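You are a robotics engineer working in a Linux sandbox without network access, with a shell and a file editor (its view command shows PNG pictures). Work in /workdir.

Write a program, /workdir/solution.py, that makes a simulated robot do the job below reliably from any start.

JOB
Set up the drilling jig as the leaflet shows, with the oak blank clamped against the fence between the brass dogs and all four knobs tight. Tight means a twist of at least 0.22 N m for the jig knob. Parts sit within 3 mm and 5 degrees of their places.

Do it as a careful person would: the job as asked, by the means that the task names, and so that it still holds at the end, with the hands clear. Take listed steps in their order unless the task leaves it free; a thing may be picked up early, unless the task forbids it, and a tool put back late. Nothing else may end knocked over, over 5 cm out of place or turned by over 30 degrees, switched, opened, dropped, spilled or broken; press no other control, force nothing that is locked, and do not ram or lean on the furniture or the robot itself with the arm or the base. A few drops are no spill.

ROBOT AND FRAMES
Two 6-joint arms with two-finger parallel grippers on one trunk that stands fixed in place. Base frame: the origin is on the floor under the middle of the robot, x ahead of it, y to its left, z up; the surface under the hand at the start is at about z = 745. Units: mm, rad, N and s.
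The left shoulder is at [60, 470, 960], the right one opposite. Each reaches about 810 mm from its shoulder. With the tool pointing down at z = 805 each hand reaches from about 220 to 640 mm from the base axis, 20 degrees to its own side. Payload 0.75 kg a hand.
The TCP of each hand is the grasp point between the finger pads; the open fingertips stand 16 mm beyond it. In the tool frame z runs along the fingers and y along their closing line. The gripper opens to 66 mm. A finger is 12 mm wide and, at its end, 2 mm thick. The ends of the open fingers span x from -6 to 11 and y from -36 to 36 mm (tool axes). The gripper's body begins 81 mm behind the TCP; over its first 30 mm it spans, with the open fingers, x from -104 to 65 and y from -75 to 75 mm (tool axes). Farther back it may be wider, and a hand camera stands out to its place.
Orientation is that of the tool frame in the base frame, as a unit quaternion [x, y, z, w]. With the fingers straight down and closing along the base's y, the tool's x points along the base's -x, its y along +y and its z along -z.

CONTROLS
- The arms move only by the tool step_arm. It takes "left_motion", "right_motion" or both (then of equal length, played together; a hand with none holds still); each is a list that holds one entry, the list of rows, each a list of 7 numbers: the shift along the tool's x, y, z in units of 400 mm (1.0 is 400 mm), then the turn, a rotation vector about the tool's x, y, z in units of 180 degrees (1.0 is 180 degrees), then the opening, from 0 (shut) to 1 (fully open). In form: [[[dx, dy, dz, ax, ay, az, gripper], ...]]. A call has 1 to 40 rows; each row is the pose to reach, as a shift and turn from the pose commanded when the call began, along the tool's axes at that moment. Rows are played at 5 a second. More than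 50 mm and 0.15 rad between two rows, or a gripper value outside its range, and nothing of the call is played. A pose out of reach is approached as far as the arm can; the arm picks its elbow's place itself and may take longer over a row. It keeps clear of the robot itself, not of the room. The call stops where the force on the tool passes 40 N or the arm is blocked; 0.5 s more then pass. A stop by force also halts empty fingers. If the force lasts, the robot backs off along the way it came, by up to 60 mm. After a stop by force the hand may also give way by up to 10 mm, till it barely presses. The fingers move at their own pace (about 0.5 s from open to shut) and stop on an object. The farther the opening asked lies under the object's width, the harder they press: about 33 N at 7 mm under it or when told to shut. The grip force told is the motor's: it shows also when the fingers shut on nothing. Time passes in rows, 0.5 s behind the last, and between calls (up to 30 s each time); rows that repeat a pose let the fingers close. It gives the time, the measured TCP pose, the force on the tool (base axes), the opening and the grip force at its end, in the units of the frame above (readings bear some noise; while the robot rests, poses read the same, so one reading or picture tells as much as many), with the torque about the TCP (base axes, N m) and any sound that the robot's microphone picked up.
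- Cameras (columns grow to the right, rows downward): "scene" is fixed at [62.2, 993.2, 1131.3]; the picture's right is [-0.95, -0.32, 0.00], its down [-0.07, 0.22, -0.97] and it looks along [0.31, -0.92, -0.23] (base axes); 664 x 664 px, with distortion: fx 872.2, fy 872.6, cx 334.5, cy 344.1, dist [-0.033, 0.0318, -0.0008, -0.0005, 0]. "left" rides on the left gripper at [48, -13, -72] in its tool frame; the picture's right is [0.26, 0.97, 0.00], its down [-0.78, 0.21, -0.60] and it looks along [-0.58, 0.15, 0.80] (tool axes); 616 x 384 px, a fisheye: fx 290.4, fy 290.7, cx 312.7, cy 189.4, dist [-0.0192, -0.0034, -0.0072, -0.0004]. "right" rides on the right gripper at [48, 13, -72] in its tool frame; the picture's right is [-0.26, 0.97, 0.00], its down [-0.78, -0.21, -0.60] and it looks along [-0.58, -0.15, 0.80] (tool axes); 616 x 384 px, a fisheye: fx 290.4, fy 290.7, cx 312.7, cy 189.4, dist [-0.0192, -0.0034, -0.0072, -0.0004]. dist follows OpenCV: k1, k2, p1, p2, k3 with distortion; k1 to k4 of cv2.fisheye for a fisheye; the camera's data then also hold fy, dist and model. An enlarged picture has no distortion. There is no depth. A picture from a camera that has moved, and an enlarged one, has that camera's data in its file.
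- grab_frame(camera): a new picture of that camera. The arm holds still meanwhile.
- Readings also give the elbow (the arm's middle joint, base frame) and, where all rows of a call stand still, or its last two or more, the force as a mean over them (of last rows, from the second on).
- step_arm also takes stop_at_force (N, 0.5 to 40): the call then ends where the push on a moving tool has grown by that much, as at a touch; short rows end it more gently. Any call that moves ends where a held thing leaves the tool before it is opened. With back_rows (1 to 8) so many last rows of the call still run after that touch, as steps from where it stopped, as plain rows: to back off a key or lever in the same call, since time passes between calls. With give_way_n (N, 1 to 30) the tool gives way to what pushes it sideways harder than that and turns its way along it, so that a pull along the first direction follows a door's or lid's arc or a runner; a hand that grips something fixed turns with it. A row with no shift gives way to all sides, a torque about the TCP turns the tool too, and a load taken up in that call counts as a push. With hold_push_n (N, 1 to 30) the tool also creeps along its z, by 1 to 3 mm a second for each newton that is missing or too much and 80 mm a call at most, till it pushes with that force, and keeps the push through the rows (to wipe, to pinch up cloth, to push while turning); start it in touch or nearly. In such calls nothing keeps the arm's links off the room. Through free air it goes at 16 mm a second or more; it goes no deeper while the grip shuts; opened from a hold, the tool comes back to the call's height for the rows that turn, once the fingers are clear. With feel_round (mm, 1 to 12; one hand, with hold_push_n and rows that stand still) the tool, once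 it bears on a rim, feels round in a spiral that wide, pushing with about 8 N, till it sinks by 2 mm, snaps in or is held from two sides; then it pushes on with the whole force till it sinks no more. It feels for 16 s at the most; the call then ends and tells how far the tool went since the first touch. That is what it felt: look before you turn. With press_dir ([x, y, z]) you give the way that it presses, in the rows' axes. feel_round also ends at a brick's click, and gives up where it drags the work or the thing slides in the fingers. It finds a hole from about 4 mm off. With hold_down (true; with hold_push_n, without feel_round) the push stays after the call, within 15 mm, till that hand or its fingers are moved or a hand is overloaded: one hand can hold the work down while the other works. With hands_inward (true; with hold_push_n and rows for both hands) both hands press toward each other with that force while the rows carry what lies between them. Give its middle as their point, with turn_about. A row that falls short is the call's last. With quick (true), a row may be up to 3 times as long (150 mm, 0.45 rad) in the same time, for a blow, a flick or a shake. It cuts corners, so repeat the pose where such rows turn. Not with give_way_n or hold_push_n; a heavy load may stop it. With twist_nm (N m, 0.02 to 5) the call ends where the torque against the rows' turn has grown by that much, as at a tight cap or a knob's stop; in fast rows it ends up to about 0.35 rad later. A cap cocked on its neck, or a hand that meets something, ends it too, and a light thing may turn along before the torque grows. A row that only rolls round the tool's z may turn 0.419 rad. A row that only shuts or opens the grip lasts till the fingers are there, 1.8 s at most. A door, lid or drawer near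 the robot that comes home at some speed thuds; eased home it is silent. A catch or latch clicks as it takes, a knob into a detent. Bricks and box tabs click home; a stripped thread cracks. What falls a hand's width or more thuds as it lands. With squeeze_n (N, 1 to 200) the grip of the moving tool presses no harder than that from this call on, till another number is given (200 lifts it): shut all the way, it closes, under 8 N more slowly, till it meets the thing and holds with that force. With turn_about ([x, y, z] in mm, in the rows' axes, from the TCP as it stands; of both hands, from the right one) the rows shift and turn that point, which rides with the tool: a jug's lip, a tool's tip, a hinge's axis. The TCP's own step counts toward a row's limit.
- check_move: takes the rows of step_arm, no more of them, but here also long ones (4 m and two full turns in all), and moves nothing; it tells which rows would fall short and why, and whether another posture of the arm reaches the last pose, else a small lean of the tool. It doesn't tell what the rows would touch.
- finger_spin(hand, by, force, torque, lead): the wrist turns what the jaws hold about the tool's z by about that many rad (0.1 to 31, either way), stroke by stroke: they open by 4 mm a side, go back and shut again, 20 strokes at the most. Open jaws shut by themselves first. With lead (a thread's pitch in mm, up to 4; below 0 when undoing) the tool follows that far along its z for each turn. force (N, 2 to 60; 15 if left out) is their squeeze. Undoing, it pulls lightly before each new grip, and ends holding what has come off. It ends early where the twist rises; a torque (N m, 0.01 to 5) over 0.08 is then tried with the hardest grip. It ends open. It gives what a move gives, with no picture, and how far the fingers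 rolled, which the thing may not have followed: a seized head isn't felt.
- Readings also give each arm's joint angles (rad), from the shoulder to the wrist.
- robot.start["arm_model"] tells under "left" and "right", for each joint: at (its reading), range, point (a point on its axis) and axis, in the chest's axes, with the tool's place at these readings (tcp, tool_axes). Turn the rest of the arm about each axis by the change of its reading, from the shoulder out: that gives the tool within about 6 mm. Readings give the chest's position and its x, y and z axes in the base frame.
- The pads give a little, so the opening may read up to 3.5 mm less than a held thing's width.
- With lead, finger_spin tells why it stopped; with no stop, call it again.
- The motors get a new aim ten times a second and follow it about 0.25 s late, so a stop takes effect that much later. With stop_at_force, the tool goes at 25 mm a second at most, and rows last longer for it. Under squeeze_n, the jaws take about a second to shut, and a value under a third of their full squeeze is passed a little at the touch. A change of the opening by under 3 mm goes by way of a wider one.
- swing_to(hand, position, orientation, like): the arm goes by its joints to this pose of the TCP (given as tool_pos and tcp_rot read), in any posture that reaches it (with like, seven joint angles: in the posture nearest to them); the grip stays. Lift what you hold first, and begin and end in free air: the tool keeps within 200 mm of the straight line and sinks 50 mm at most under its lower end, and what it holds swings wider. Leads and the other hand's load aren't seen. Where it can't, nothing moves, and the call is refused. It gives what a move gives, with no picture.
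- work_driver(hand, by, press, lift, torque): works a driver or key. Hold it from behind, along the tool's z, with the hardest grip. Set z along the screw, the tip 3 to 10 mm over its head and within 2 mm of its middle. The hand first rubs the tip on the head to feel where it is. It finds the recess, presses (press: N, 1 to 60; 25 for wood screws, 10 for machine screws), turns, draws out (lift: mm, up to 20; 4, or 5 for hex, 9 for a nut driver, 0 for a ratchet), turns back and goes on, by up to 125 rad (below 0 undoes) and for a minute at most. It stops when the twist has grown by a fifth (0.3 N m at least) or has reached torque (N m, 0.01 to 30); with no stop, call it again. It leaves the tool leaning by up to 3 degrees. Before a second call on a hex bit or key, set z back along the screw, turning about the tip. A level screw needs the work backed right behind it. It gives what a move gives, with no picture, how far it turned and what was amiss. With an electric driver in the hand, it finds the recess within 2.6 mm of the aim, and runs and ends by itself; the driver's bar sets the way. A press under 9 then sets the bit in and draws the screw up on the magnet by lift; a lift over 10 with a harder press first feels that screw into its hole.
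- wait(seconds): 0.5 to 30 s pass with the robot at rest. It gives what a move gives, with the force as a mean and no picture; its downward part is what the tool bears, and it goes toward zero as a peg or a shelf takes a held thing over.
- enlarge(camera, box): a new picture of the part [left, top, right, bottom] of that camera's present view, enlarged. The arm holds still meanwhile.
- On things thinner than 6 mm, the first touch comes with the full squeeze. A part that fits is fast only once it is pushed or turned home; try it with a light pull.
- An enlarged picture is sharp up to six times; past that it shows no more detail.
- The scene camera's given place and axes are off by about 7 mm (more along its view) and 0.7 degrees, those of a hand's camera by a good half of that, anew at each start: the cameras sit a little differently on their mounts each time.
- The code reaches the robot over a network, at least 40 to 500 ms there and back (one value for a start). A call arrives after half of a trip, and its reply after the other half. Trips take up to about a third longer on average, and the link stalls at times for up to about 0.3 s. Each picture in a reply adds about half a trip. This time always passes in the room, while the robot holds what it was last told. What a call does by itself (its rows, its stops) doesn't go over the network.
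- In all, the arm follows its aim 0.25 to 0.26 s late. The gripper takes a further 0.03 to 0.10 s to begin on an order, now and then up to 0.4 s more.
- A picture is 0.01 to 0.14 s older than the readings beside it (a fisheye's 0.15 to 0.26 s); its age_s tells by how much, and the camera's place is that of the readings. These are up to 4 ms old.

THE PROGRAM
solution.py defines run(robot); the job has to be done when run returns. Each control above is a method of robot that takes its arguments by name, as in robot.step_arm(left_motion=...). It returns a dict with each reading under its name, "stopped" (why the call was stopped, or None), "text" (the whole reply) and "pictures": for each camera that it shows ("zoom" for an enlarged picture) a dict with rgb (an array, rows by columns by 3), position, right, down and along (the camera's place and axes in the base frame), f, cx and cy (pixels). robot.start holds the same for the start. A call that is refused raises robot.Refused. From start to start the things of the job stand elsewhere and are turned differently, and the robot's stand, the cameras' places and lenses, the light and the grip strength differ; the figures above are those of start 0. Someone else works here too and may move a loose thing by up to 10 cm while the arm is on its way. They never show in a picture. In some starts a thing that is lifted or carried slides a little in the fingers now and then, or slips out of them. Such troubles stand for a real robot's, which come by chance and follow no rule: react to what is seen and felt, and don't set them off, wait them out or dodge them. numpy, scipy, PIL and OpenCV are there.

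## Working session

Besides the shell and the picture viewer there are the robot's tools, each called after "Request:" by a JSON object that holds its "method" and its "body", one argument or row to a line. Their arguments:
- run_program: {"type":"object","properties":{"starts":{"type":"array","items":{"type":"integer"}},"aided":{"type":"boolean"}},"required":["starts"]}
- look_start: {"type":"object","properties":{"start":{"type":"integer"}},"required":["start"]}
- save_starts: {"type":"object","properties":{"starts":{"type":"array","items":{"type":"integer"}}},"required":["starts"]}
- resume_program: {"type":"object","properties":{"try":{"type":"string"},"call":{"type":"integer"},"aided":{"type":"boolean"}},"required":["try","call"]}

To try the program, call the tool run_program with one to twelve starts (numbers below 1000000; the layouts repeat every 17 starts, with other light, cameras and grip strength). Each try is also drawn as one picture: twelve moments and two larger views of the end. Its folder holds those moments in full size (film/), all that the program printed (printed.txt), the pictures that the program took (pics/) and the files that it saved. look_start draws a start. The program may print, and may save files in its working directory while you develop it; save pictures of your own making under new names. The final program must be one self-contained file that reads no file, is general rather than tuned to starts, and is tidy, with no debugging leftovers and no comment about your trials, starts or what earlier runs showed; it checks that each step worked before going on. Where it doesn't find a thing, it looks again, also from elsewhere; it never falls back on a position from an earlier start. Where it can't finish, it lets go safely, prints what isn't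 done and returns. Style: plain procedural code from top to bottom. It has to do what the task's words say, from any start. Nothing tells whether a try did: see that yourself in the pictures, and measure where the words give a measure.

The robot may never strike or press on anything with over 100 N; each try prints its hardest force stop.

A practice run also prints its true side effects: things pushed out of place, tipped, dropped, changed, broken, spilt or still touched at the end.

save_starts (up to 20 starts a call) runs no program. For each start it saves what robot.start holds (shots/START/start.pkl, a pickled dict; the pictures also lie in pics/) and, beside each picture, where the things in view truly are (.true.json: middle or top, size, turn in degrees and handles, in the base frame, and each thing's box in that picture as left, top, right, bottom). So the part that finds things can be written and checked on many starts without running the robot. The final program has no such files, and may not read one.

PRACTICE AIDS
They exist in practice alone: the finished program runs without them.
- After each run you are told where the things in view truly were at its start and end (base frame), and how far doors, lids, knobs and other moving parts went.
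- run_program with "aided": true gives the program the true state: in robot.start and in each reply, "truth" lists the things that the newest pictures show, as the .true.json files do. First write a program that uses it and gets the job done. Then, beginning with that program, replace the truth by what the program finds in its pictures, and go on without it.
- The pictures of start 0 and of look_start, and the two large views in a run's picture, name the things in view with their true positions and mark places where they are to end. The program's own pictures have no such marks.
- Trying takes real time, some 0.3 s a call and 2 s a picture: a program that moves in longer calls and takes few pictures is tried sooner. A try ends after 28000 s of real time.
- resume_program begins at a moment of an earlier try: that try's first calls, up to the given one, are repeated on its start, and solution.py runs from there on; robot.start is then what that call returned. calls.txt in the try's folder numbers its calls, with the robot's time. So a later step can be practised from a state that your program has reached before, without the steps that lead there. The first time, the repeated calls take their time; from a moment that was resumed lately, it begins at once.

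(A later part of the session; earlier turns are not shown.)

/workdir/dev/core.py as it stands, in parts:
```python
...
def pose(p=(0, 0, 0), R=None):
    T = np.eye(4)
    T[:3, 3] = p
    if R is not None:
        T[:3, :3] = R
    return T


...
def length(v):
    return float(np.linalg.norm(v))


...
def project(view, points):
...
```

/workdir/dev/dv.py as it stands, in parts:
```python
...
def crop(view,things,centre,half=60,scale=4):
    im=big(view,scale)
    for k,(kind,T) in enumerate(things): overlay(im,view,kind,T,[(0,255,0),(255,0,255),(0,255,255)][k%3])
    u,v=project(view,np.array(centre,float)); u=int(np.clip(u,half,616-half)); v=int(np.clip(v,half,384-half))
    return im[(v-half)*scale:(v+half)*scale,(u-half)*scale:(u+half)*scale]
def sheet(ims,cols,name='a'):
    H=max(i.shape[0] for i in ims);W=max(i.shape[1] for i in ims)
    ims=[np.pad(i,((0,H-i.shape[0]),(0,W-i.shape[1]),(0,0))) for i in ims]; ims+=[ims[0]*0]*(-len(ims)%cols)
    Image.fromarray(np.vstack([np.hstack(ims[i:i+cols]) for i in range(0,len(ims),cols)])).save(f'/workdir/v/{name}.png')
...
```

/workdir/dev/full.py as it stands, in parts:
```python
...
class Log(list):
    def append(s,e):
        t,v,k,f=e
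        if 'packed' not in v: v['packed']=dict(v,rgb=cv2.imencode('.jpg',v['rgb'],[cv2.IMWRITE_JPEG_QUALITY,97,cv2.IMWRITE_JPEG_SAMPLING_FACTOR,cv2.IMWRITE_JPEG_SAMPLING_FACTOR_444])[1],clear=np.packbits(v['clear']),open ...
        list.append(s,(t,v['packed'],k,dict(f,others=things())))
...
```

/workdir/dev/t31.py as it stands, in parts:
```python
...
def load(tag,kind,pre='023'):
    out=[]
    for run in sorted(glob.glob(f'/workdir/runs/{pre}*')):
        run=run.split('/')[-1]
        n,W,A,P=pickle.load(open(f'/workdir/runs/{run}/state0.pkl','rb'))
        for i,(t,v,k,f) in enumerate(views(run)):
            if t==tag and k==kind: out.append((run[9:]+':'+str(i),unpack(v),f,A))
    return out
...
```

Request:
{"method": "run_program", "body": {
  "starts": [82,83,84,85,86,87,88,89,90,91,92,93]
}}

```text
start 82: the program ran to its end; ended at 1773 s after 1126 calls; force stops 0; side effects: none; picture: runs/033_start82/film.png
truly, at the start (base frame, mm): drilling jig plate middle [520.0, -220.0, 796.0], turned -90.0 degrees; square insert middle [520.0, 6.0, 765.0], turned -10.0 degrees; cherry fence middle [370.0, -220.0, 774.0], turned -90.0 degrees; oak blank middle [585.0, -500.0, 765.0], turned -90.0 degrees; brass dog middle [585.0, -10.0, 776.0], turned -90.0 degrees; blue heel post middle [428.0, 44.0, 778.0], turned -79.0 degrees; red clamp arm middle [484.0, -628.0, 762.0], turned 12.0 degrees; brass dog middle [601.0, 49.0, 776.0], turned -95.0 degrees; blue heel post middle [286.0, -70.0, 767.0], turned 40.0 degrees; red clamp arm middle [384.0, -648.0, 752.0], turned -106.0 degrees; wide washer middle [408.0, -10.0, 765.0], turned -90.0 degrees; wide washer middle [408.0, -430.0, 765.0], turned -90.0 degrees; wide washer middle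 [352.0, -10.0, 765.0], turned -90.0 degrees; wide washer middle [352.0, -430.0, 765.0], turned -90.0 degrees; jig knob middle [365.0, 60.0, 767.0], turned -90.0 degrees; jig knob middle [365.0, -500.0, 767.0], turned -90.0 degrees
truly, at the end (base frame, mm): drilling jig plate middle [521.0, -220.0, 796.0], turned -90.0 degrees; cherry fence middle [591.0, -220.0, 804.0], turned -90.0 degrees; oak blank middle [552.0, -219.0, 795.0], turned -90.0 degrees; brass dog middle [550.0, -310.0, 788.0], turned 17.0 degrees; blue heel post middle [450.0, -275.0, 790.0], turned -114.0 degrees; red clamp arm middle [499.0, -165.0, 811.0], turned -90.0 degrees; brass dog middle [551.0, -130.0, 788.0], turned -115.0 degrees; blue heel post middle [451.0, -164.0, 790.0], turned 10.0 degrees; red clamp arm middle [498.0, -276.0, 811.0], turned -90.0 degrees; wide washer middle [589.0, -340.0, 823.0], turned -108.0 degrees; wide washer middle [498.0, -276.0, 819.0], turned -80.0 degrees; jig knob middle [591.0, -101.0, 835.0], turned -140.0 degrees; jig knob middle [590.0, -341.0, 835.0], turned -94.0 degrees; jig knob middle [499.0, -165.0, 831.0], turned -33.0 degrees; jig knob middle [498.0, -275.0, 831.0], turned -49.0 degrees; drilling jig kit board middle [470.0, -220.0, 754.0], turned -90.0 degrees
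The jig is set up.

start 83: the program ran to its end; ended at 2682 s after 1382 calls; force stops 0; side effects: none; picture: runs/033_start83/film.png
truly, at the start (base frame, mm): drilling jig plate middle [520.0, -120.0, 796.0], turned -90.0 degrees; square insert middle [306.0, 24.0, 765.0], turned -75.0 degrees; cherry fence middle [370.0, -120.0, 774.0], turned -90.0 degrees; oak blank middle [585.0, -400.0, 765.0], turned -90.0 degrees; brass dog middle [585.0, 90.0, 776.0], turned -90.0 degrees; blue heel post middle [276.0, 103.0, 753.0], turned -89.0 degrees; red clamp arm middle [638.0, -450.0, 763.0], turned -179.0 degrees; brass dog middle [585.0, 150.0, 776.0], turned -90.0 degrees; blue heel post middle [531.0, 243.0, 778.0], turned 147.0 degrees; red clamp arm middle [494.0, -477.0, 763.0], turned -20.0 degrees; wide washer middle [408.0, 90.0, 765.0], turned -90.0 degrees; wide washer middle [408.0, -330.0, 765.0], turned -90.0 degrees; wide washer middle [352.0, 90.0, 765.0], turned -90.0 degrees; wide washer middle [352.0, -330.0, 765.0], turned -90.0 degrees; jig knob middle [365.0, 160.0, 767.0], turned -90.0 degrees; jig knob middle [365.0, -400.0, 767.0], turned -90.0 degrees
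truly, at the end (base frame, mm): drilling jig plate middle [514.0, -118.0, 796.0], turned -89.0 degrees; cherry fence middle [584.0, -117.0, 804.0], turned 91.0 degrees; oak blank middle [545.0, -116.0, 795.0], turned -89.0 degrees; brass dog middle [545.0, -207.0, 788.0], turned 34.0 degrees; blue heel post middle [444.0, -173.0, 790.0], turned -1.0 degrees; red clamp arm middle [491.0, -62.0, 811.0], turned -90.0 degrees; brass dog middle [543.0, -27.0, 788.0], turned -163.0 degrees; blue heel post middle [443.0, -63.0, 790.0], turned 118.0 degrees; red clamp arm middle [493.0, -174.0, 811.0], turned -90.0 degrees; wide washer middle [582.0, 3.0, 823.0], turned -159.0 degrees; wide washer middle [491.0, -64.0, 819.0], turned -65.0 degrees; wide washer middle [586.0, -237.0, 823.0], turned -80.0 degrees; jig knob middle [583.0, 3.0, 835.0], turned -137.0 degrees; jig knob middle [585.0, -237.0, 835.0], turned -95.0 degrees; jig knob middle [492.0, -173.0, 831.0], turned 151.0 degrees; jig knob middle [491.0, -63.0, 831.0], turned -93.0 degrees
The jig is set up.

start 84: the program ran to its end; ended at 2302 s after 1137 calls; force stops 0; side effects: none; picture: runs/033_start84/film.png
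truly, at the start (base frame, mm): drilling jig plate middle [520.0, -70.0, 796.0], turned -90.0 degrees; square insert middle [307.0, 27.0, 765.0], turned -166.0 degrees; cherry fence middle [370.0, -70.0, 774.0], turned -90.0 degrees; oak blank middle [568.0, -334.0, 765.0], turned 53.0 degrees; brass dog middle [585.0, 140.0, 776.0], turned -90.0 degrees; blue heel post middle [528.0, 119.0, 778.0], turned -45.0 degrees; red clamp arm middle [315.0, -325.0, 763.0], turned 180.0 degrees; brass dog middle [585.0, 200.0, 776.0], turned -90.0 degrees; blue heel post middle [563.0, 263.0, 778.0], turned -138.0 degrees; red clamp arm middle [454.0, -330.0, 763.0], turned 0.0 degrees; wide washer middle [408.0, 140.0, 765.0], turned -90.0 degrees; wide washer middle [408.0, -280.0, 765.0], turned -90.0 degrees; wide washer middle [352.0, 140.0, 765.0], turned -90.0 degrees; wide washer middle [352.0, -280.0, 765.0], turned -90.0 degrees; jig knob middle [365.0, 210.0, 767.0], turned -90.0 degrees; jig knob middle [373.0, -357.0, 767.0], turned -36.0 degrees
truly, at the end (base frame, mm): drilling jig plate middle [516.0, -68.0, 796.0], turned -88.0 degrees; square insert middle [545.0, -67.0, 777.0], turned -178.0 degrees; cherry fence middle [585.0, -66.0, 804.0], turned -88.0 degrees; oak blank middle [546.0, -67.0, 795.0], turned 92.0 degrees; brass dog middle [542.0, 23.0, 788.0], turned -75.0 degrees; blue heel post middle [444.0, -16.0, 790.0], turned -57.0 degrees; red clamp arm middle [492.0, -14.0, 811.0], turned -88.0 degrees; brass dog middle [549.0, -158.0, 788.0], turned 168.0 degrees; blue heel post middle [447.0, -125.0, 790.0], turned -79.0 degrees; red clamp arm middle [496.0, -124.0, 811.0], turned -89.0 degrees; wide washer middle [582.0, 54.0, 823.0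], turned 48.0 degrees; wide washer middle [495.0, -124.0, 819.0], turned -80.0 degrees; wide washer middle [492.0, -14.0, 819.0], turned -113.0 degrees; wide washer middle [589.0, -185.0, 823.0], turned -93.0 degrees; jig knob middle [582.0, 54.0, 835.0], turned 140.0 degrees; jig knob middle [590.0, -186.0, 835.0], turned -33.0 degrees
The jig is set up.

start 85: the program ran to its end; ended at 1774 s after 1048 calls; force stops 0; side effects: none; picture: runs/033_start85/film.png
truly, at the start (base frame, mm): drilling jig plate middle [470.0, -170.0, 796.0], turned -90.0 degrees; square insert middle [450.0, 50.0, 765.0], turned -90.0 degrees; cherry fence middle [320.0, -170.0, 774.0], turned -90.0 degrees; oak blank middle [535.0, -450.0, 765.0], turned -90.0 degrees; brass dog middle [535.0, 40.0, 776.0], turned -90.0 degrees; blue heel post middle [388.0, 193.0, 778.0], turned 73.0 degrees; red clamp arm middle [410.0, -458.0, 763.0], turned 90.0 degrees; brass dog middle [535.0, 100.0, 776.0], turned -90.0 degrees; blue heel post middle [528.0, 165.0, 778.0], turned 71.0 degrees; red clamp arm middle [367.0, -590.0, 752.0], turned -90.0 degrees; wide washer middle [358.0, 40.0, 765.0], turned -90.0 degrees; wide washer middle [358.0, -380.0, 765.0], turned -90.0 degrees; wide washer middle [302.0, 40.0, 765.0], turned -90.0 degrees; wide washer middle [302.0, -380.0, 765.0], turned -90.0 degrees; jig knob middle [315.0, 110.0, 767.0], turned -90.0 degrees; jig knob middle [315.0, -450.0, 767.0], turned -90.0 degrees
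truly, at the end (base frame, mm): drilling jig plate middle [470.0, -171.0, 796.0], turned -90.0 degrees; cherry fence middle [541.0, -170.0, 804.0], turned -89.0 degrees; oak blank middle [502.0, -170.0, 795.0], turned -89.0 degrees; brass dog middle [501.0, -261.0, 788.0], turned 1.0 degrees; red clamp arm middle [448.0, -116.0, 811.0], turned -90.0 degrees; blue heel post middle [400.0, -116.0, 790.0], turned 42.0 degrees; red clamp arm middle [448.0, -226.0, 811.0], turned -89.0 degrees; wide washer middle [539.0, -51.0, 823.0], turned -68.0 degrees; wide washer middle [542.0, -290.0, 823.0], turned -94.0 degrees; jig knob middle [540.0, -50.0, 835.0], turned -142.0 degrees; jig knob middle [542.0, -290.0, 835.0], turned -94.0 degrees; jig knob middle [448.0, -116.0, 831.0], turned 87.0 degrees; jig knob middle [449.0, -226.0, 831.0], turned 135.0 degrees; drilling jig kit board middle [420.0, -170.0, 754.0], turned -90.0 degrees
The jig is set up.

start 86: the program ran to its end; ended at 2142 s after 1165 calls; force stops 0; side effects: none; picture: runs/033_start86/film.png
truly, at the start (base frame, mm): drilling jig plate middle [520.0, -220.0, 796.0], turned -90.0 degrees; square insert middle [500.0, 0.0, 765.0], turned -90.0 degrees; cherry fence middle [370.0, -220.0, 774.0], turned -90.0 degrees; oak blank middle [600.0, -509.0, 765.0], turned -72.0 degrees; brass dog middle [600.0, -26.0, 776.0], turned -128.0 degrees; blue heel post middle [571.0, 168.0, 778.0], turned -19.0 degrees; red clamp arm middle [510.0, -480.0, 763.0], turned 0.0 degrees; brass dog middle [581.0, 37.0, 776.0], turned -123.0 degrees; blue heel post middle [606.0, 121.0, 778.0], turned -33.0 degrees; red clamp arm middle [454.0, -480.0, 763.0], turned 0.0 degrees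; wide washer middle [408.0, -10.0, 765.0], turned -90.0 degrees; wide washer middle [408.0, -430.0, 765.0], turned -90.0 degrees; wide washer middle [352.0, -10.0, 765.0], turned -90.0 degrees; wide washer middle [352.0, -430.0, 765.0], turned -90.0 degrees; jig knob middle [376.0, 59.0, 767.0], turned -86.0 degrees; jig knob middle [365.0, -500.0, 767.0], turned -90.0 degrees
truly, at the end (base frame, mm): drilling jig plate middle [517.0, -223.0, 796.0], turned -91.0 degrees; cherry fence middle [588.0, -224.0, 804.0], turned -91.0 degrees; oak blank middle [549.0, -222.0, 795.0], turned 89.0 degrees; brass dog middle [550.0, -132.0, 788.0], turned 54.0 degrees; blue heel post middle [448.0, -167.0, 790.0], turned -81.0 degrees; red clamp arm middle [494.0, -277.0, 811.0], turned -91.0 degrees; brass dog middle [545.0, -313.0, 788.0], turned -35.0 degrees; blue heel post middle [447.0, -276.0, 790.0], turned -95.0 degrees; red clamp arm middle [497.0, -168.0, 811.0], turned -91.0 degrees; wide washer middle [585.0, -344.0, 823.0], turned -76.0 degrees; wide washer middle [496.0, -168.0, 819.0], turned -84.0 degrees; wide washer middle [494.0, -277.0, 819.0], turned -81.0 degrees; jig knob middle [585.0, -344.0, 835.0], turned -50.0 degrees; jig knob middle [494.0, -277.0, 831.0], turned 15.0 degrees; jig knob middle [496.0, -167.0, 831.0], turned 85.0 degrees; drilling jig kit board middle [470.0, -220.0, 754.0], turned -90.0 degrees
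The jig is set up.

start 87: the program ran to its end; ended at 1827 s after 1092 calls; force stops 0; side effects: none; picture: runs/033_start87/film.png
truly, at the start (base frame, mm): drilling jig plate middle [470.0, -120.0, 796.0], turned -90.0 degrees; square insert middle [463.0, 84.0, 765.0], turned -178.0 degrees; cherry fence middle [320.0, -120.0, 774.0], turned -90.0 degrees; oak blank middle [535.0, -400.0, 765.0], turned -90.0 degrees; brass dog middle [535.0, 73.0, 776.0], turned 150.0 degrees; blue heel post middle [575.0, 135.0, 778.0], turned 145.0 degrees; red clamp arm middle [460.0, -380.0, 763.0], turned 0.0 degrees; brass dog middle [515.0, 161.0, 776.0], turned -80.0 degrees; blue heel post middle [353.0, 303.0, 767.0], turned -13.0 degrees; red clamp arm middle [404.0, -380.0, 763.0], turned 0.0 degrees; wide washer middle [358.0, 90.0, 765.0], turned -90.0 degrees; wide washer middle [358.0, -330.0, 765.0], turned -90.0 degrees; wide washer middle [302.0, 90.0, 765.0], turned -90.0 degrees; wide washer middle [302.0, -330.0, 765.0], turned -90.0 degrees; jig knob middle [315.0, 160.0, 767.0], turned -90.0 degrees; jig knob middle [307.0, -382.0, 767.0], turned -39.0 degrees
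truly, at the end (base frame, mm): drilling jig plate middle [463.0, -119.0, 796.0], turned -87.0 degrees; square insert middle [492.0, -118.0, 777.0], turned -177.0 degrees; cherry fence middle [534.0, -116.0, 804.0], turned -87.0 degrees; oak blank middle [494.0, -116.0, 795.0], turned -87.0 degrees; brass dog middle [498.0, -207.0, 788.0], turned -117.0 degrees; blue heel post middle [391.0, -67.0, 790.0], turned 117.0 degrees; red clamp arm middle [444.0, -174.0, 811.0], turned -86.0 degrees; brass dog middle [489.0, -27.0, 788.0], turned -132.0 degrees; blue heel post middle [397.0, -177.0, 790.0], turned -86.0 degrees; red clamp arm middle [439.0, -65.0, 811.0], turned -87.0 degrees; wide washer middle [527.0, 4.0, 823.0], turned -65.0 degrees; wide washer middle [539.0, -234.0, 823.0], turned -78.0 degrees; wide washer middle [438.0, -65.0, 819.0], turned -64.0 degrees; wide washer middle [444.0, -174.0, 819.0], turned -83.0 degrees; jig knob middle [528.0, 5.0, 835.0], turned -144.0 degrees; jig knob middle [540.0, -235.0, 835.0], turned -29.0 degrees
The jig is set up.

start 88: the program ran to its end; ended at 2801 s after 1688 calls; force stops 0; side effects: none; picture: runs/033_start88/film.png
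truly, at the start (base frame, mm): drilling jig plate middle [470.0, -170.0, 796.0], turned -90.0 degrees; square insert middle [437.0, 27.0, 765.0], turned -88.0 degrees; cherry fence middle [320.0, -170.0, 774.0], turned -90.0 degrees; oak blank middle [535.0, -450.0, 765.0], turned -90.0 degrees; brass dog middle [535.0, 40.0, 776.0], turned -90.0 degrees; blue heel post middle [528.0, 168.0, 778.0], turned -110.0 degrees; red clamp arm middle [385.0, -593.0, 759.0], turned 64.0 degrees; brass dog middle [535.0, 100.0, 776.0], turned -90.0 degrees; blue heel post middle [226.0, 6.0, 753.0], turned -85.0 degrees; red clamp arm middle [636.0, -443.0, 758.0], turned 103.0 degrees; wide washer middle [358.0, 40.0, 765.0], turned -90.0 degrees; wide washer middle [358.0, -380.0, 765.0], turned -90.0 degrees; wide washer middle [302.0, 40.0, 765.0], turned -90.0 degrees; wide washer middle [302.0, -380.0, 765.0], turned -90.0 degrees; jig knob middle [315.0, 110.0, 767.0], turned -90.0 degrees; jig knob middle [315.0, -450.0, 767.0], turned -90.0 degrees
truly, at the end (base frame, mm): drilling jig plate middle [466.0, -180.0, 796.0], turned -89.0 degrees; square insert middle [495.0, -180.0, 777.0], turned -179.0 degrees; cherry fence middle [537.0, -179.0, 804.0], turned -89.0 degrees; oak blank middle [498.0, -178.0, 795.0], turned 91.0 degrees; brass dog middle [497.0, -270.0, 788.0], turned -1.0 degrees; blue heel post middle [396.0, -126.0, 790.0], turned -137.0 degrees; red clamp arm middle [444.0, -125.0, 811.0], turned -89.0 degrees; brass dog middle [496.0, -89.0, 788.0], turned 25.0 degrees; blue heel post middle [397.0, -236.0, 790.0], turned 86.0 degrees; red clamp arm middle [444.0, -235.0, 811.0], turned -89.0 degrees; wide washer middle [535.0, -60.0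, 823.0], turned -68.0 degrees; wide washer middle [537.0, -299.0, 823.0], turned -99.0 degrees; jig knob middle [535.0, -59.0, 835.0], turned -140.0 degrees; jig knob middle [538.0, -299.0, 835.0], turned -92.0 degrees; jig knob middle [445.0, -235.0, 831.0], turned -49.0 degrees; jig knob middle [444.0, -125.0, 831.0], turned -31.0 degrees
The jig is set up.

start 89: the program ran to its end; ended at 2271 s after 1139 calls; force stops 0; side effects: none; picture: runs/033_start89/film.png
truly, at the start (base frame, mm): drilling jig plate middle [520.0, -70.0, 796.0], turned -90.0 degrees; square insert middle [484.0, 150.0, 765.0], turned 22.0 degrees; cherry fence middle [370.0, -70.0, 774.0], turned -90.0 degrees; oak blank middle [585.0, -350.0, 765.0], turned -90.0 degrees; brass dog middle [585.0, 140.0, 776.0], turned -90.0 degrees; blue heel post middle [429.0, 264.0, 778.0], turned -99.0 degrees; red clamp arm middle [660.0, -403.0, 757.0], turned 9.0 degrees; brass dog middle [585.0, 200.0, 776.0], turned -90.0 degrees; blue heel post middle [287.0, 40.0, 767.0], turned -150.0 degrees; red clamp arm middle [412.0, -494.0, 752.0], turned -81.0 degrees; wide washer middle [408.0, 140.0, 765.0], turned -90.0 degrees; wide washer middle [408.0, -280.0, 765.0], turned -90.0 degrees; wide washer middle [352.0, 140.0, 765.0], turned -90.0 degrees; wide washer middle [352.0, -280.0, 765.0], turned -90.0 degrees; jig knob middle [365.0, 210.0, 767.0], turned -90.0 degrees; jig knob middle [365.0, -350.0, 767.0], turned -90.0 degrees
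truly, at the end (base frame, mm): drilling jig plate middle [516.0, -66.0, 796.0], turned -87.0 degrees; cherry fence middle [586.0, -64.0, 804.0], turned -87.0 degrees; oak blank middle [547.0, -64.0, 795.0], turned -87.0 degrees; brass dog middle [541.0, 25.0, 788.0], turned -73.0 degrees; red clamp arm middle [497.0, -122.0, 811.0], turned -87.0 degrees; red clamp arm middle [492.0, -13.0, 811.0], turned -87.0 degrees; wide washer middle [405.0, 142.0, 775.0], turned -179.0 degrees; wide washer middle [581.0, 56.0, 823.0], turned 48.0 degrees; jig knob middle [581.0, 57.0, 835.0], turned 136.0 degrees; jig knob middle [591.0, -183.0, 835.0], turned -94.0 degrees; jig knob middle [385.0, 282.0, 767.0], turned -90.0 degrees; jig knob middle [385.0, -422.0, 767.0], turned -90.0 degrees
Stopped at the right clamp washer: it is not to be seen, or no hand can take it to its place. Not done: right clamp washer, left clamp knob, right clamp knob.

start 90: the program ran to its end; ended at 1967 s after 954 calls; force stops 0; side effects: none; picture: runs/033_start90/film.png
truly, at the start (base frame, mm): drilling jig plate middle [470.0, -70.0, 796.0], turned -90.0 degrees; square insert middle [448.0, 133.0, 765.0], turned -84.0 degrees; cherry fence middle [320.0, -70.0, 774.0], turned -90.0 degrees; oak blank middle [535.0, -350.0, 765.0], turned -90.0 degrees; brass dog middle [535.0, 140.0, 776.0], turned -90.0 degrees; blue heel post middle [384.0, 328.0, 778.0], turned -39.0 degrees; red clamp arm middle [460.0, -330.0, 763.0], turned 0.0 degrees; brass dog middle [535.0, 200.0, 776.0], turned -90.0 degrees; blue heel post middle [585.0, 183.0, 778.0], turned 73.0 degrees; red clamp arm middle [392.0, -411.0, 763.0], turned 179.0 degrees; wide washer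 middle [358.0, 140.0, 765.0], turned -90.0 degrees; wide washer middle [358.0, -280.0, 765.0], turned -90.0 degrees; wide washer middle [302.0, 140.0, 765.0], turned -90.0 degrees; wide washer middle [302.0, -280.0, 765.0], turned -90.0 degrees; jig knob middle [299.0, 205.0, 767.0], turned -40.0 degrees; jig knob middle [315.0, -350.0, 767.0], turned -90.0 degrees
truly, at the end (base frame, mm): drilling jig plate middle [468.0, -71.0, 796.0], turned -89.0 degrees; square insert middle [496.0, -71.0, 777.0], turned -89.0 degrees; cherry fence middle [538.0, -70.0, 804.0], turned -89.0 degrees; oak blank middle [498.0, -69.0, 795.0], turned -89.0 degrees; brass dog middle [497.0, 20.0, 788.0], turned -56.0 degrees; blue heel post middle [399.0, -126.0, 790.0], turned 52.0 degrees; red clamp arm middle [445.0, -16.0, 811.0], turned -89.0 degrees; brass dog middle [498.0, -161.0, 788.0], turned 168.0 degrees; blue heel post middle [397.0, -17.0, 790.0], turned 88.0 degrees; red clamp arm middle [447.0, -126.0, 811.0], turned -89.0 degrees; wide washer middle [537.0, 50.0, 823.0], turned -113.0 degrees; wide washer middle [540.0, -189.0, 823.0], turned -83.0 degrees; wide washer middle [445.0, -16.0, 819.0], turned -139.0 degrees; wide washer middle [447.0, -127.0, 819.0], turned -68.0 degrees; jig knob middle [537.0, 50.0, 835.0], turned 85.0 degrees; jig knob middle [540.0, -190.0, 835.0], turned -95.0 degrees
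The jig is set up.

start 91: the program ran to its end; ended at 1935 s after 1200 calls; force stops 0; side effects: none; picture: runs/033_start91/film.png
truly, at the start (base frame, mm): drilling jig plate middle [520.0, -170.0, 796.0], turned -90.0 degrees; square insert middle [529.0, 34.0, 765.0], turned 75.0 degrees; cherry fence middle [370.0, -170.0, 774.0], turned -90.0 degrees; oak blank middle [585.0, -450.0, 765.0], turned -90.0 degrees; brass dog middle [602.0, 53.0, 776.0], turned -179.0 degrees; blue heel post middle [480.0, 171.0, 778.0], turned 140.0 degrees; red clamp arm middle [501.0, -589.0, 760.0], turned -124.0 degrees; brass dog middle [585.0, 100.0, 776.0], turned -90.0 degrees; blue heel post middle [586.0, 200.0, 778.0], turned 114.0 degrees; red clamp arm middle [483.0, -474.0, 763.0], turned -42.0 degrees; wide washer middle [408.0, 40.0, 765.0], turned -90.0 degrees; wide washer middle [408.0, -380.0, 765.0], turned -90.0 degrees; wide washer middle [352.0, 40.0, 765.0], turned -90.0 degrees; wide washer middle [352.0, -380.0, 765.0], turned -90.0 degrees; jig knob middle [365.0, 110.0, 767.0], turned -90.0 degrees; jig knob middle [365.0, -450.0, 767.0], turned -90.0 degrees
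truly, at the end (base frame, mm): drilling jig plate middle [523.0, -176.0, 796.0], turned -86.0 degrees; cherry fence middle [593.0, -171.0, 804.0], turned -86.0 degrees; oak blank middle [554.0, -173.0, 795.0], turned -86.0 degrees; brass dog middle [560.0, -264.0, 788.0], turned -54.0 degrees; blue heel post middle [458.0, -236.0, 790.0], turned 84.0 degrees; red clamp arm middle [506.0, -233.0, 811.0], turned -86.0 degrees; brass dog middle [547.0, -84.0, 788.0], turned -162.0 degrees; blue heel post middle [449.0, -126.0, 790.0], turned 88.0 degrees; red clamp arm middle [498.0, -124.0, 811.0], turned -86.0 degrees; wide washer middle [584.0, -52.0, 823.0], turned 160.0 degrees; wide washer middle [601.0, -291.0, 823.0], turned -94.0 degrees; wide washer middle [505.0, -233.0, 819.0], turned -96.0 degrees; jig knob middle [584.0, -52.0, 835.0], turned -89.0 degrees; jig knob middle [602.0, -291.0, 835.0], turned -88.0 degrees; jig knob middle [497.0, -123.0, 831.0], turned 156.0 degrees; jig knob middle [505.0, -233.0, 831.0], turned -43.0 degrees
The jig is set up.

start 92: the program ran to its end; ended at 1776 s after 1058 calls; force stops 0; side effects: none; picture: runs/033_start92/film.png
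truly, at the start (base frame, mm): drilling jig plate middle [470.0, -170.0, 796.0], turned -90.0 degrees; square insert middle [450.0, 50.0, 765.0], turned -90.0 degrees; cherry fence middle [322.0, -184.0, 774.0], turned 83.0 degrees; oak blank middle [535.0, -450.0, 765.0], turned -90.0 degrees; brass dog middle [545.0, 45.0, 776.0], turned 134.0 degrees; blue heel post middle [502.0, 67.0, 778.0], turned 132.0 degrees; red clamp arm middle [438.0, -429.0, 763.0], turned -26.0 degrees; brass dog middle [535.0, 100.0, 776.0], turned -90.0 degrees; blue heel post middle [501.0, 168.0, 778.0], turned -124.0 degrees; red clamp arm middle [369.0, -587.0, 757.0], turned 2.0 degrees; wide washer middle [358.0, 40.0, 765.0], turned -90.0 degrees; wide washer middle [358.0, -380.0, 765.0], turned -90.0 degrees; wide washer middle [302.0, 40.0, 765.0], turned -90.0 degrees; wide washer middle [302.0, -380.0, 765.0], turned -90.0 degrees; jig knob middle [315.0, 110.0, 767.0], turned -90.0 degrees; jig knob middle [315.0, -450.0, 767.0], turned -90.0 degrees
truly, at the end (base frame, mm): drilling jig plate middle [466.0, -176.0, 796.0], turned -90.0 degrees; square insert middle [495.0, -176.0, 777.0], turned -90.0 degrees; cherry fence middle [536.0, -176.0, 804.0], turned 90.0 degrees; oak blank middle [497.0, -174.0, 795.0], turned 90.0 degrees; brass dog middle [495.0, -266.0, 788.0], turned 44.0 degrees; blue heel post middle [396.0, -121.0, 790.0], turned 117.0 degrees; red clamp arm middle [444.0, -121.0, 811.0], turned -90.0 degrees; brass dog middle [496.0, -85.0, 788.0], turned -146.0 degrees; blue heel post middle [396.0, -231.0, 790.0], turned 175.0 degrees; red clamp arm middle [444.0, -231.0, 811.0], turned -90.0 degrees; wide washer middle [537.0, -56.0,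 823.0], turned -93.0 degrees; wide washer middle [536.0, -296.0, 823.0], turned -97.0 degrees; wide washer middle [444.0, -121.0, 819.0], turned -67.0 degrees; wide washer middle [444.0, -231.0, 819.0], turned -92.0 degrees; jig knob middle [536.0, -56.0, 835.0], turned -143.0 degrees; jig knob middle [536.0, -296.0, 835.0], turned -50.0 degrees
The jig is set up.

start 93: the program ran to its end; ended at 1940 s after 1019 calls; force stops 0; side effects: none; picture: runs/033_start93/film.png
truly, at the start (base frame, mm): drilling jig plate middle [520.0, -220.0, 796.0], turned -90.0 degrees; square insert middle [305.0, -79.0, 765.0], turned 12.0 degrees; cherry fence middle [370.0, -220.0, 774.0], turned -90.0 degrees; oak blank middle [585.0, -500.0, 765.0], turned -90.0 degrees; brass dog middle [585.0, -10.0, 776.0], turned -90.0 degrees; blue heel post middle [477.0, 70.0, 778.0], turned -33.0 degrees; red clamp arm middle [479.0, -448.0, 763.0], turned 12.0 degrees; brass dog middle [579.0, 68.0, 776.0], turned 58.0 degrees; blue heel post middle [630.0, 66.0, 778.0], turned 75.0 degrees; red clamp arm middle [412.0, -638.0, 759.0], turned 74.0 degrees; wide washer middle [408.0, -10.0, 765.0], turned -90.0 degrees; wide washer middle [408.0, -430.0, 765.0], turned -90.0 degrees; wide washer middle [352.0, -10.0, 765.0], turned -90.0 degrees; wide washer middle [352.0, -430.0, 765.0], turned -90.0 degrees; jig knob middle [365.0, 60.0, 767.0], turned -90.0 degrees; jig knob middle [365.0, -500.0, 767.0], turned -90.0 degrees
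truly, at the end (base frame, mm): drilling jig plate middle [511.0, -225.0, 796.0], turned -92.0 degrees; cherry fence middle [581.0, -226.0, 804.0], turned -92.0 degrees; oak blank middle [543.0, -224.0, 795.0], turned 88.0 degrees; brass dog middle [538.0, -316.0, 788.0], turned 178.0 degrees; blue heel post middle [442.0, -168.0, 790.0], turned -34.0 degrees; red clamp arm middle [490.0, -170.0, 811.0], turned -92.0 degrees; blue heel post middle [440.0, -278.0, 790.0], turned 15.0 degrees; red clamp arm middle [488.0, -280.0, 811.0], turned -92.0 degrees; wide washer middle [490.0, -170.0, 819.0], turned -84.0 degrees; jig knob middle [584.0, -107.0, 835.0], turned -89.0 degrees; jig knob middle [578.0, -346.0, 835.0], turned -51.0 degrees; jig knob middle [488.0, -279.0, 831.0], turned 86.0 degrees; drilling jig kit board middle [470.0, -220.0, 754.0], turned -90.0 degrees; spring clamp arm middle [547.0, 727.0, 870.0], turned to -0.0 degrees (shut 0.0, open 34.0); spring clamp middle [573.0, 754.0, 870.0], turned -50.0 degrees
truly, parts that move: spring clamp arm turns from 0 (shut) to 34 (open) degrees: -0 at the start, -0 to -0 on the way, -0 at the end
The jig is set up.
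```

```bash
cd /workdir; cp solution.py bak/final_033.py; mkdir -p bak/e; cp src/p*.py bak/e/; ls runs/033_start89 runs/033_start89/film; ls runs/033_start89/pics | wc -l; tail -30 runs/033_start89/calls.txt | cut -c1-200
```

```text
runs/033_start89:
calls.txt
film
film.png
pics
printed.txt
solution.py

runs/033_start89/film:
00_0s.png
01_53s.png
02_105s.png
03_200s.png
04_318s.png
05_515s.png
06_830s.png
07_1023s.png
08_1256s.png
09_1551s.png
10_1910s.png
11_2271s.png
566
1110 2191.3 s grab_frame
1111 2193.5 s step_arm
1112 2193.7 s grab_frame
1113 2196.3 s step_arm
1114 2196.5 s grab_frame
1115 2198.5 s step_arm
1116 2198.8 s grab_frame
1117 2202.5 s step_arm
1118 2205.5 s step_arm
1119 2205.7 s grab_frame
1120 2207.9 s step_arm
1121 2208.2 s grab_frame
1122 2210.5 s step_arm
1123 2210.7 s grab_frame
1124 2213.1 s step_arm
1125 2213.3 s grab_frame
1126 2232.0 s step_arm
1127 2232.3 s grab_frame
1128 2234.2 s step_arm
1129 2234.4 s grab_frame
1130 2236.6 s step_arm
1131 2236.8 s grab_frame
1132 2239.2 s step_arm
1133 2239.4 s grab_frame
1134 2241.8 s step_arm
1135 2242.0 s grab_frame
1136 2243.9 s step_arm
1137 2244.2 s grab_frame
1138 2269.3 s step_arm
1139 2270.7 s step_arm
```

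View /workdir/runs/033_start89/film.png

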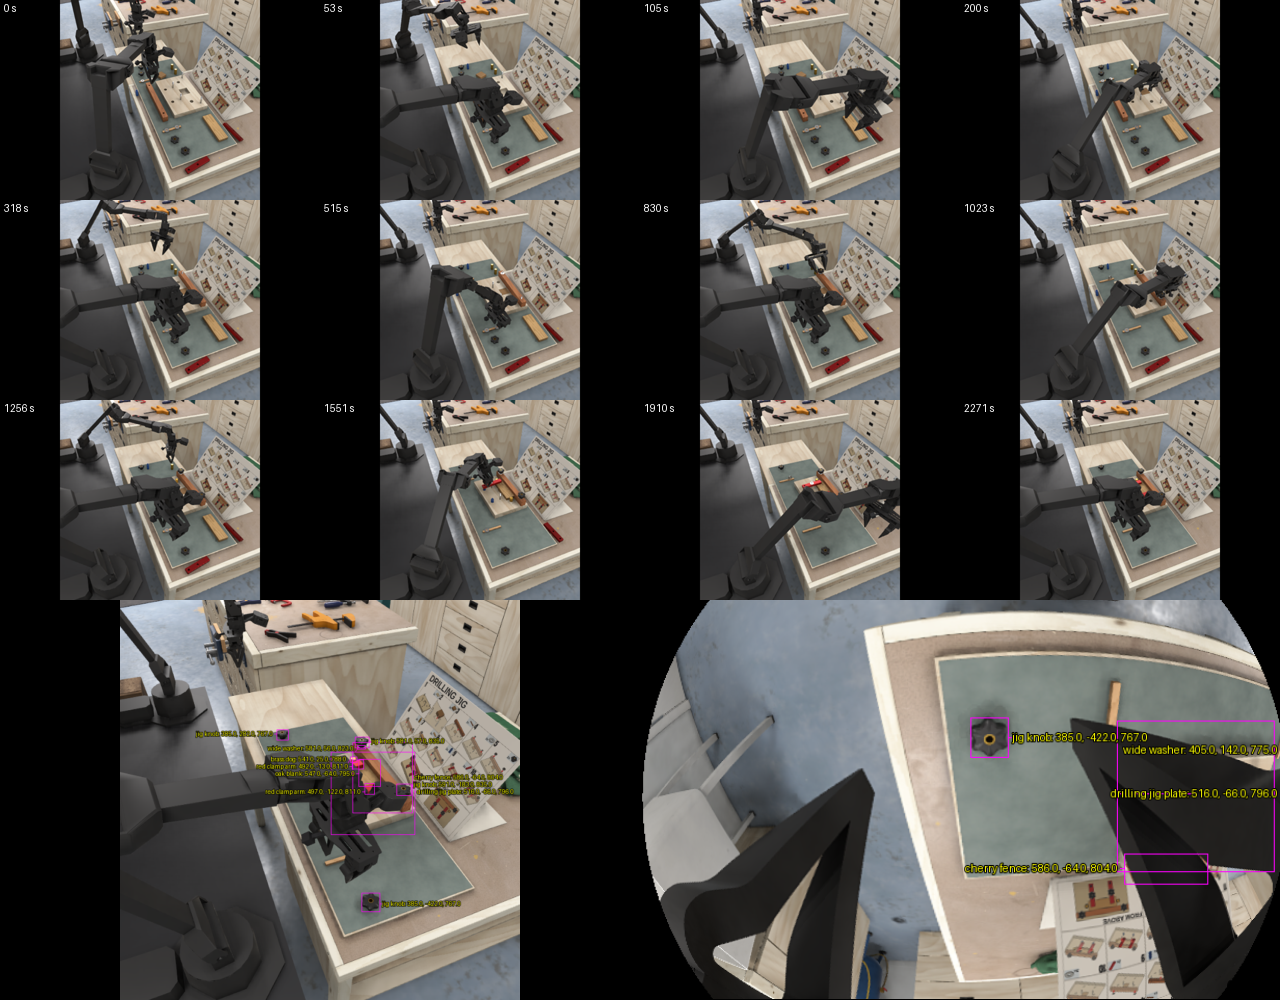

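```bash
cd /workdir; ls runs/033_start89/pics | head -8; ls runs/033_start89/pics | tail -4; cat runs/033_start89/pics/$(ls runs/033_start89/pics | grep json | tail -1); echo; cat dev/dv.py; cat src/exphead.py; cat src/mk.sh
```

```text
000_left.json
000_left.png
000_right.json
000_right.png
000_scene.json
000_scene.png
006_right.json
006_right.png
997_right.json
997_right.png
999_right.json
999_right.png
{"position": [446.1, -423.6, 1043.4], "right": [0.2131, 0.9745, -0.0704], "down": [0.9214, -0.1765, 0.3461], "along": [0.3248, -0.1387, -0.9356], "f": 290.4, "cx": 312.7, "cy": 189.4, "fy": 290.7, "dist": [-0.0192, -0.0034, -0.0072, -0.0004], "model": "fisheye", "age_s": 0.165}
import pickle,json,glob,numpy as np,cv2,time
from PIL import Image
import core; from core import *
np.set_printoptions(suppress=True,linewidth=200,precision=2)
def unpack(v):
    if v['rgb'].ndim==3: return v
    return dict(v,rgb=cv2.imdecode(v['rgb'],1),clear=np.unpackbits(v['clear']).reshape(384,616),open=np.unpackbits(v['open']).reshape(384,616))
def views(run): return pickle.load(open(f'/workdir/runs/{run}/views.pkl','rb'))
def truth(st):
    seen={}
    for f in glob.glob(f'/workdir/shots/{st%17}/pics/*.true.json'):
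        d=json.load(open(f)); L=d if isinstance(d,list) else d.get('things',d)
        for t in L: seen[(t['name'],tuple(t['centre']))]=t
    return list(seen.values())
def big(view,scale=2): return cv2.resize(view['rgb'],None,fx=scale,fy=scale,interpolation=cv2.INTER_CUBIC)
def dots(im,view,P,col=(0,255,0)):
    scale=im.shape[1]/616
    for u,v in (project(view,P)+.5)*scale-.5:
        if abs(u)<9000 and abs(v)<9000: cv2.circle(im,(int(round(u)),int(round(v))),1 if scale>2.5 else 0,col,-1)
    return im
def overlay(im,view,kind,T,col=(0,255,0)):
    rows,_=outline(kind,apply(inv(T),view['camera'][:3,3])); return dots(im,view,apply(T,rows[:,:3]),col)
def crop(view,things,centre,half=60,scale=4):
    im=big(view,scale)
    for k,(kind,T) in enumerate(things): overlay(im,view,kind,T,[(0,255,0),(255,0,255),(0,255,255)][k%3])
    u,v=project(view,np.array(centre,float)); u=int(np.clip(u,half,616-half)); v=int(np.clip(v,half,384-half))
    return im[(v-half)*scale:(v+half)*scale,(u-half)*scale:(u+half)*scale]
def sheet(ims,cols,name='a'):
    H=max(i.shape[0] for i in ims);W=max(i.shape[1] for i in ims)
    ims=[np.pad(i,((0,H-i.shape[0]),(0,W-i.shape[1]),(0,0))) for i in ims]; ims+=[ims[0]*0]*(-len(ims)%cols)
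    Image.fromarray(np.vstack([np.hstack(ims[i:i+cols]) for i in range(0,len(ims),cols)])).save(f'/workdir/v/{name}.png')
class Fake:
    def __init__(s,start): s.start=start
KIND={'square insert':'insert','cherry fence':'fence','oak blank':'blank','brass dog':'dog','blue heel post':'post','red clamp arm':'arm','wide washer':'washer','jig knob':'knob'}
def tparts(st):
    "truth carried into my frame by way of the plate"
    L=truth(st); pl=[x for x in L if 'plate' in x['name']][0]
    M=WORLD['plate']['pose']@inv(pose([*pl['centre'][:2],756],rot((pl['yaw']+90)*DEG*Z)))
    return [(KIND[t['name']],apply(M,t['centre']),t) for t in L if t['name'] in KIND]

def load_state(path):
    n,W,A,P=pickle.load(open(path,'rb')); rb=WORLD['robot']; WORLD.update(W); ARMS.clear(); ARMS.update(A); PARTS[:]=P; rb.n=n; WORLD['log']=Log(); note(rb.start)
    for p in PARTS+[WORLD['plate']]: p.setdefault('pushes',[])
    for a in ARMS.values():
        if a['doubt'].shape!=(12,12): a['doubt']=np.diag([2,4,3,2,2,2,1,2,2,1,1,1])**2/1e6
def of(kind): return [p for p in PARTS if p['kind']==kind]
def extra(r): return ' | '.join(l for l in r['text'].split('\n') if not l.startswith(('left','right','chest','time')))
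def step_home(k): return STEPS[k][0],STEPS[k][2]
def truth_near(h,name,T,tag):
    r=WORLD['robot'].grab_frame(camera=h); v=make_view(h,r['pictures'][h]); L=r['truth']; L=L if isinstance(L,list) else L.get('things',L)
    pl=[t for t in L if 'plate' in t['name']]
    c=[t for t in L if name in t['name']]
    if c:
        t=min(c,key=lambda t:length(np.array(t['centre'])-T)); print('TRUTH',tag,'mine',T,'true',t['centre'],t['foot_top_z'],'tilt',t['tilt'],'diff',np.array(t['centre'])-T,'plate',pl and pl[0]['centre'],WORLD['plate']['pose'][:3,3],'tool',true_pose(h)[:3,3])
    else: print('TRUTH',tag,'not seen')
    WORLD['log'].append((tag,v,'plate',WORLD['plate'].copy())); return v
def job(robot):
    WORLD.clear(); WORLD['robot']=robot; body(robot)
#!/bin/bash
cd /workdir; src/build.sh; cat dev/full.py src/exphead.py dev/$1 > solution.py
```

```bash
cd /workdir/dev; cat > near.py <<'EOF'
# crops of a tidy run's pictures round a point: run x y z first last
import sys,glob,json; from dv import *
run=sys.argv[1]; P=np.array([float(a) for a in sys.argv[2:5]]); a,b=int(sys.argv[5]),int(sys.argv[6]); far=float(sys.argv[7]) if len(sys.argv)>7 else 260
ims=[]
for f in sorted(glob.glob(f'/workdir/runs/{run}/pics/*.json'),key=lambda f:int(f.split('/')[-1].split('_')[0])):
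    n=int(f.split('/')[-1].split('_')[0])
    if 'scene' in f or 'true' in f or not a<=n<=b: continue
    d=json.load(open(f)); v=dict(d,camera=pose(d['position'],np.array([d['right'],d['down'],d['along']]).T))
    u=project(v,P); D=length(P-d['position'])
    if D<far and 20<u[0]<596 and 10<u[1]<374:
        v['rgb']=np.array(Image.open(f[:-5]+'.png').convert('RGB')); im=crop(v,[],P,60,2).copy(); cv2.putText(im,f'{n} {f.split("_")[-1][0]} {D:.0f}',(3,16),0,.55,(255,255,0),2); ims.append(im)
print(len(ims)); sheet(ims[:35],7)
EOF
python near.py 033_start89 405 142 770 700 1140 330
```

```text
33
```

View /workdir/v/a.png

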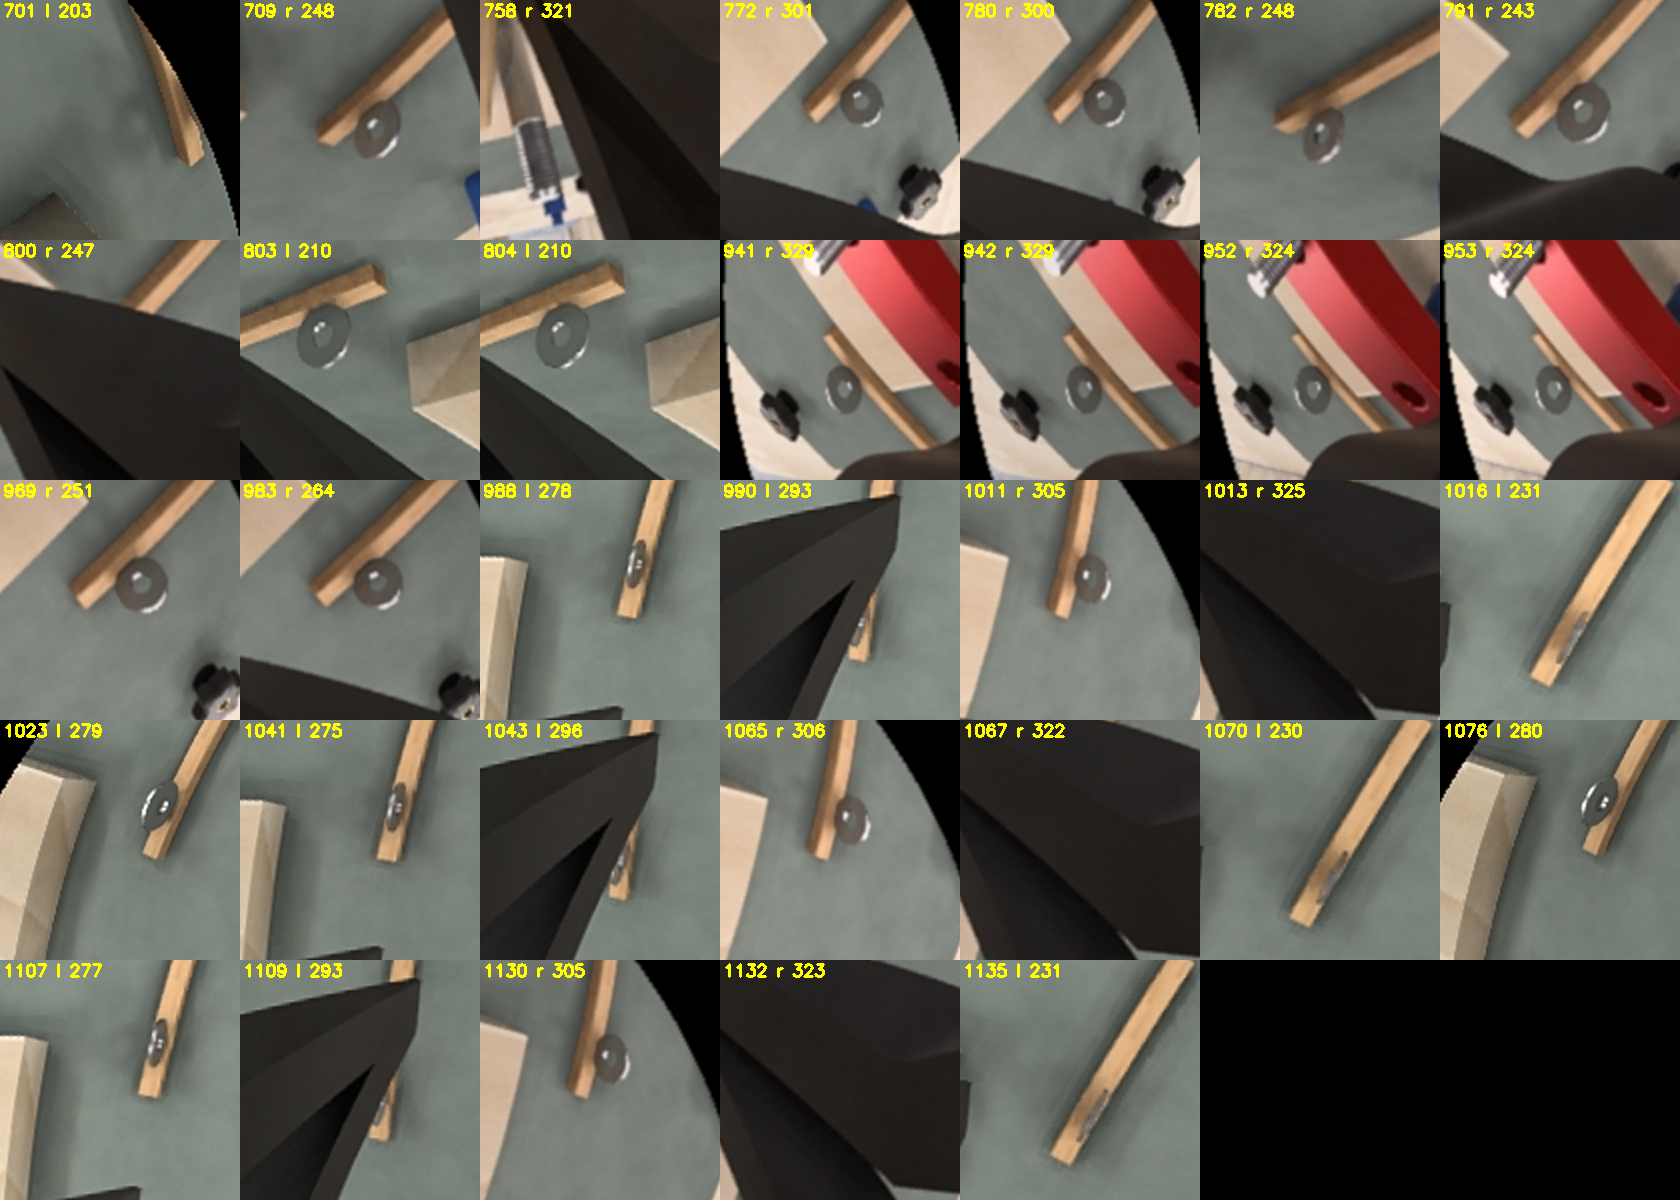

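```bash
cd /workdir/dev; python near.py 033_start89 405 142 770 30 700 300
```

```text
14
```

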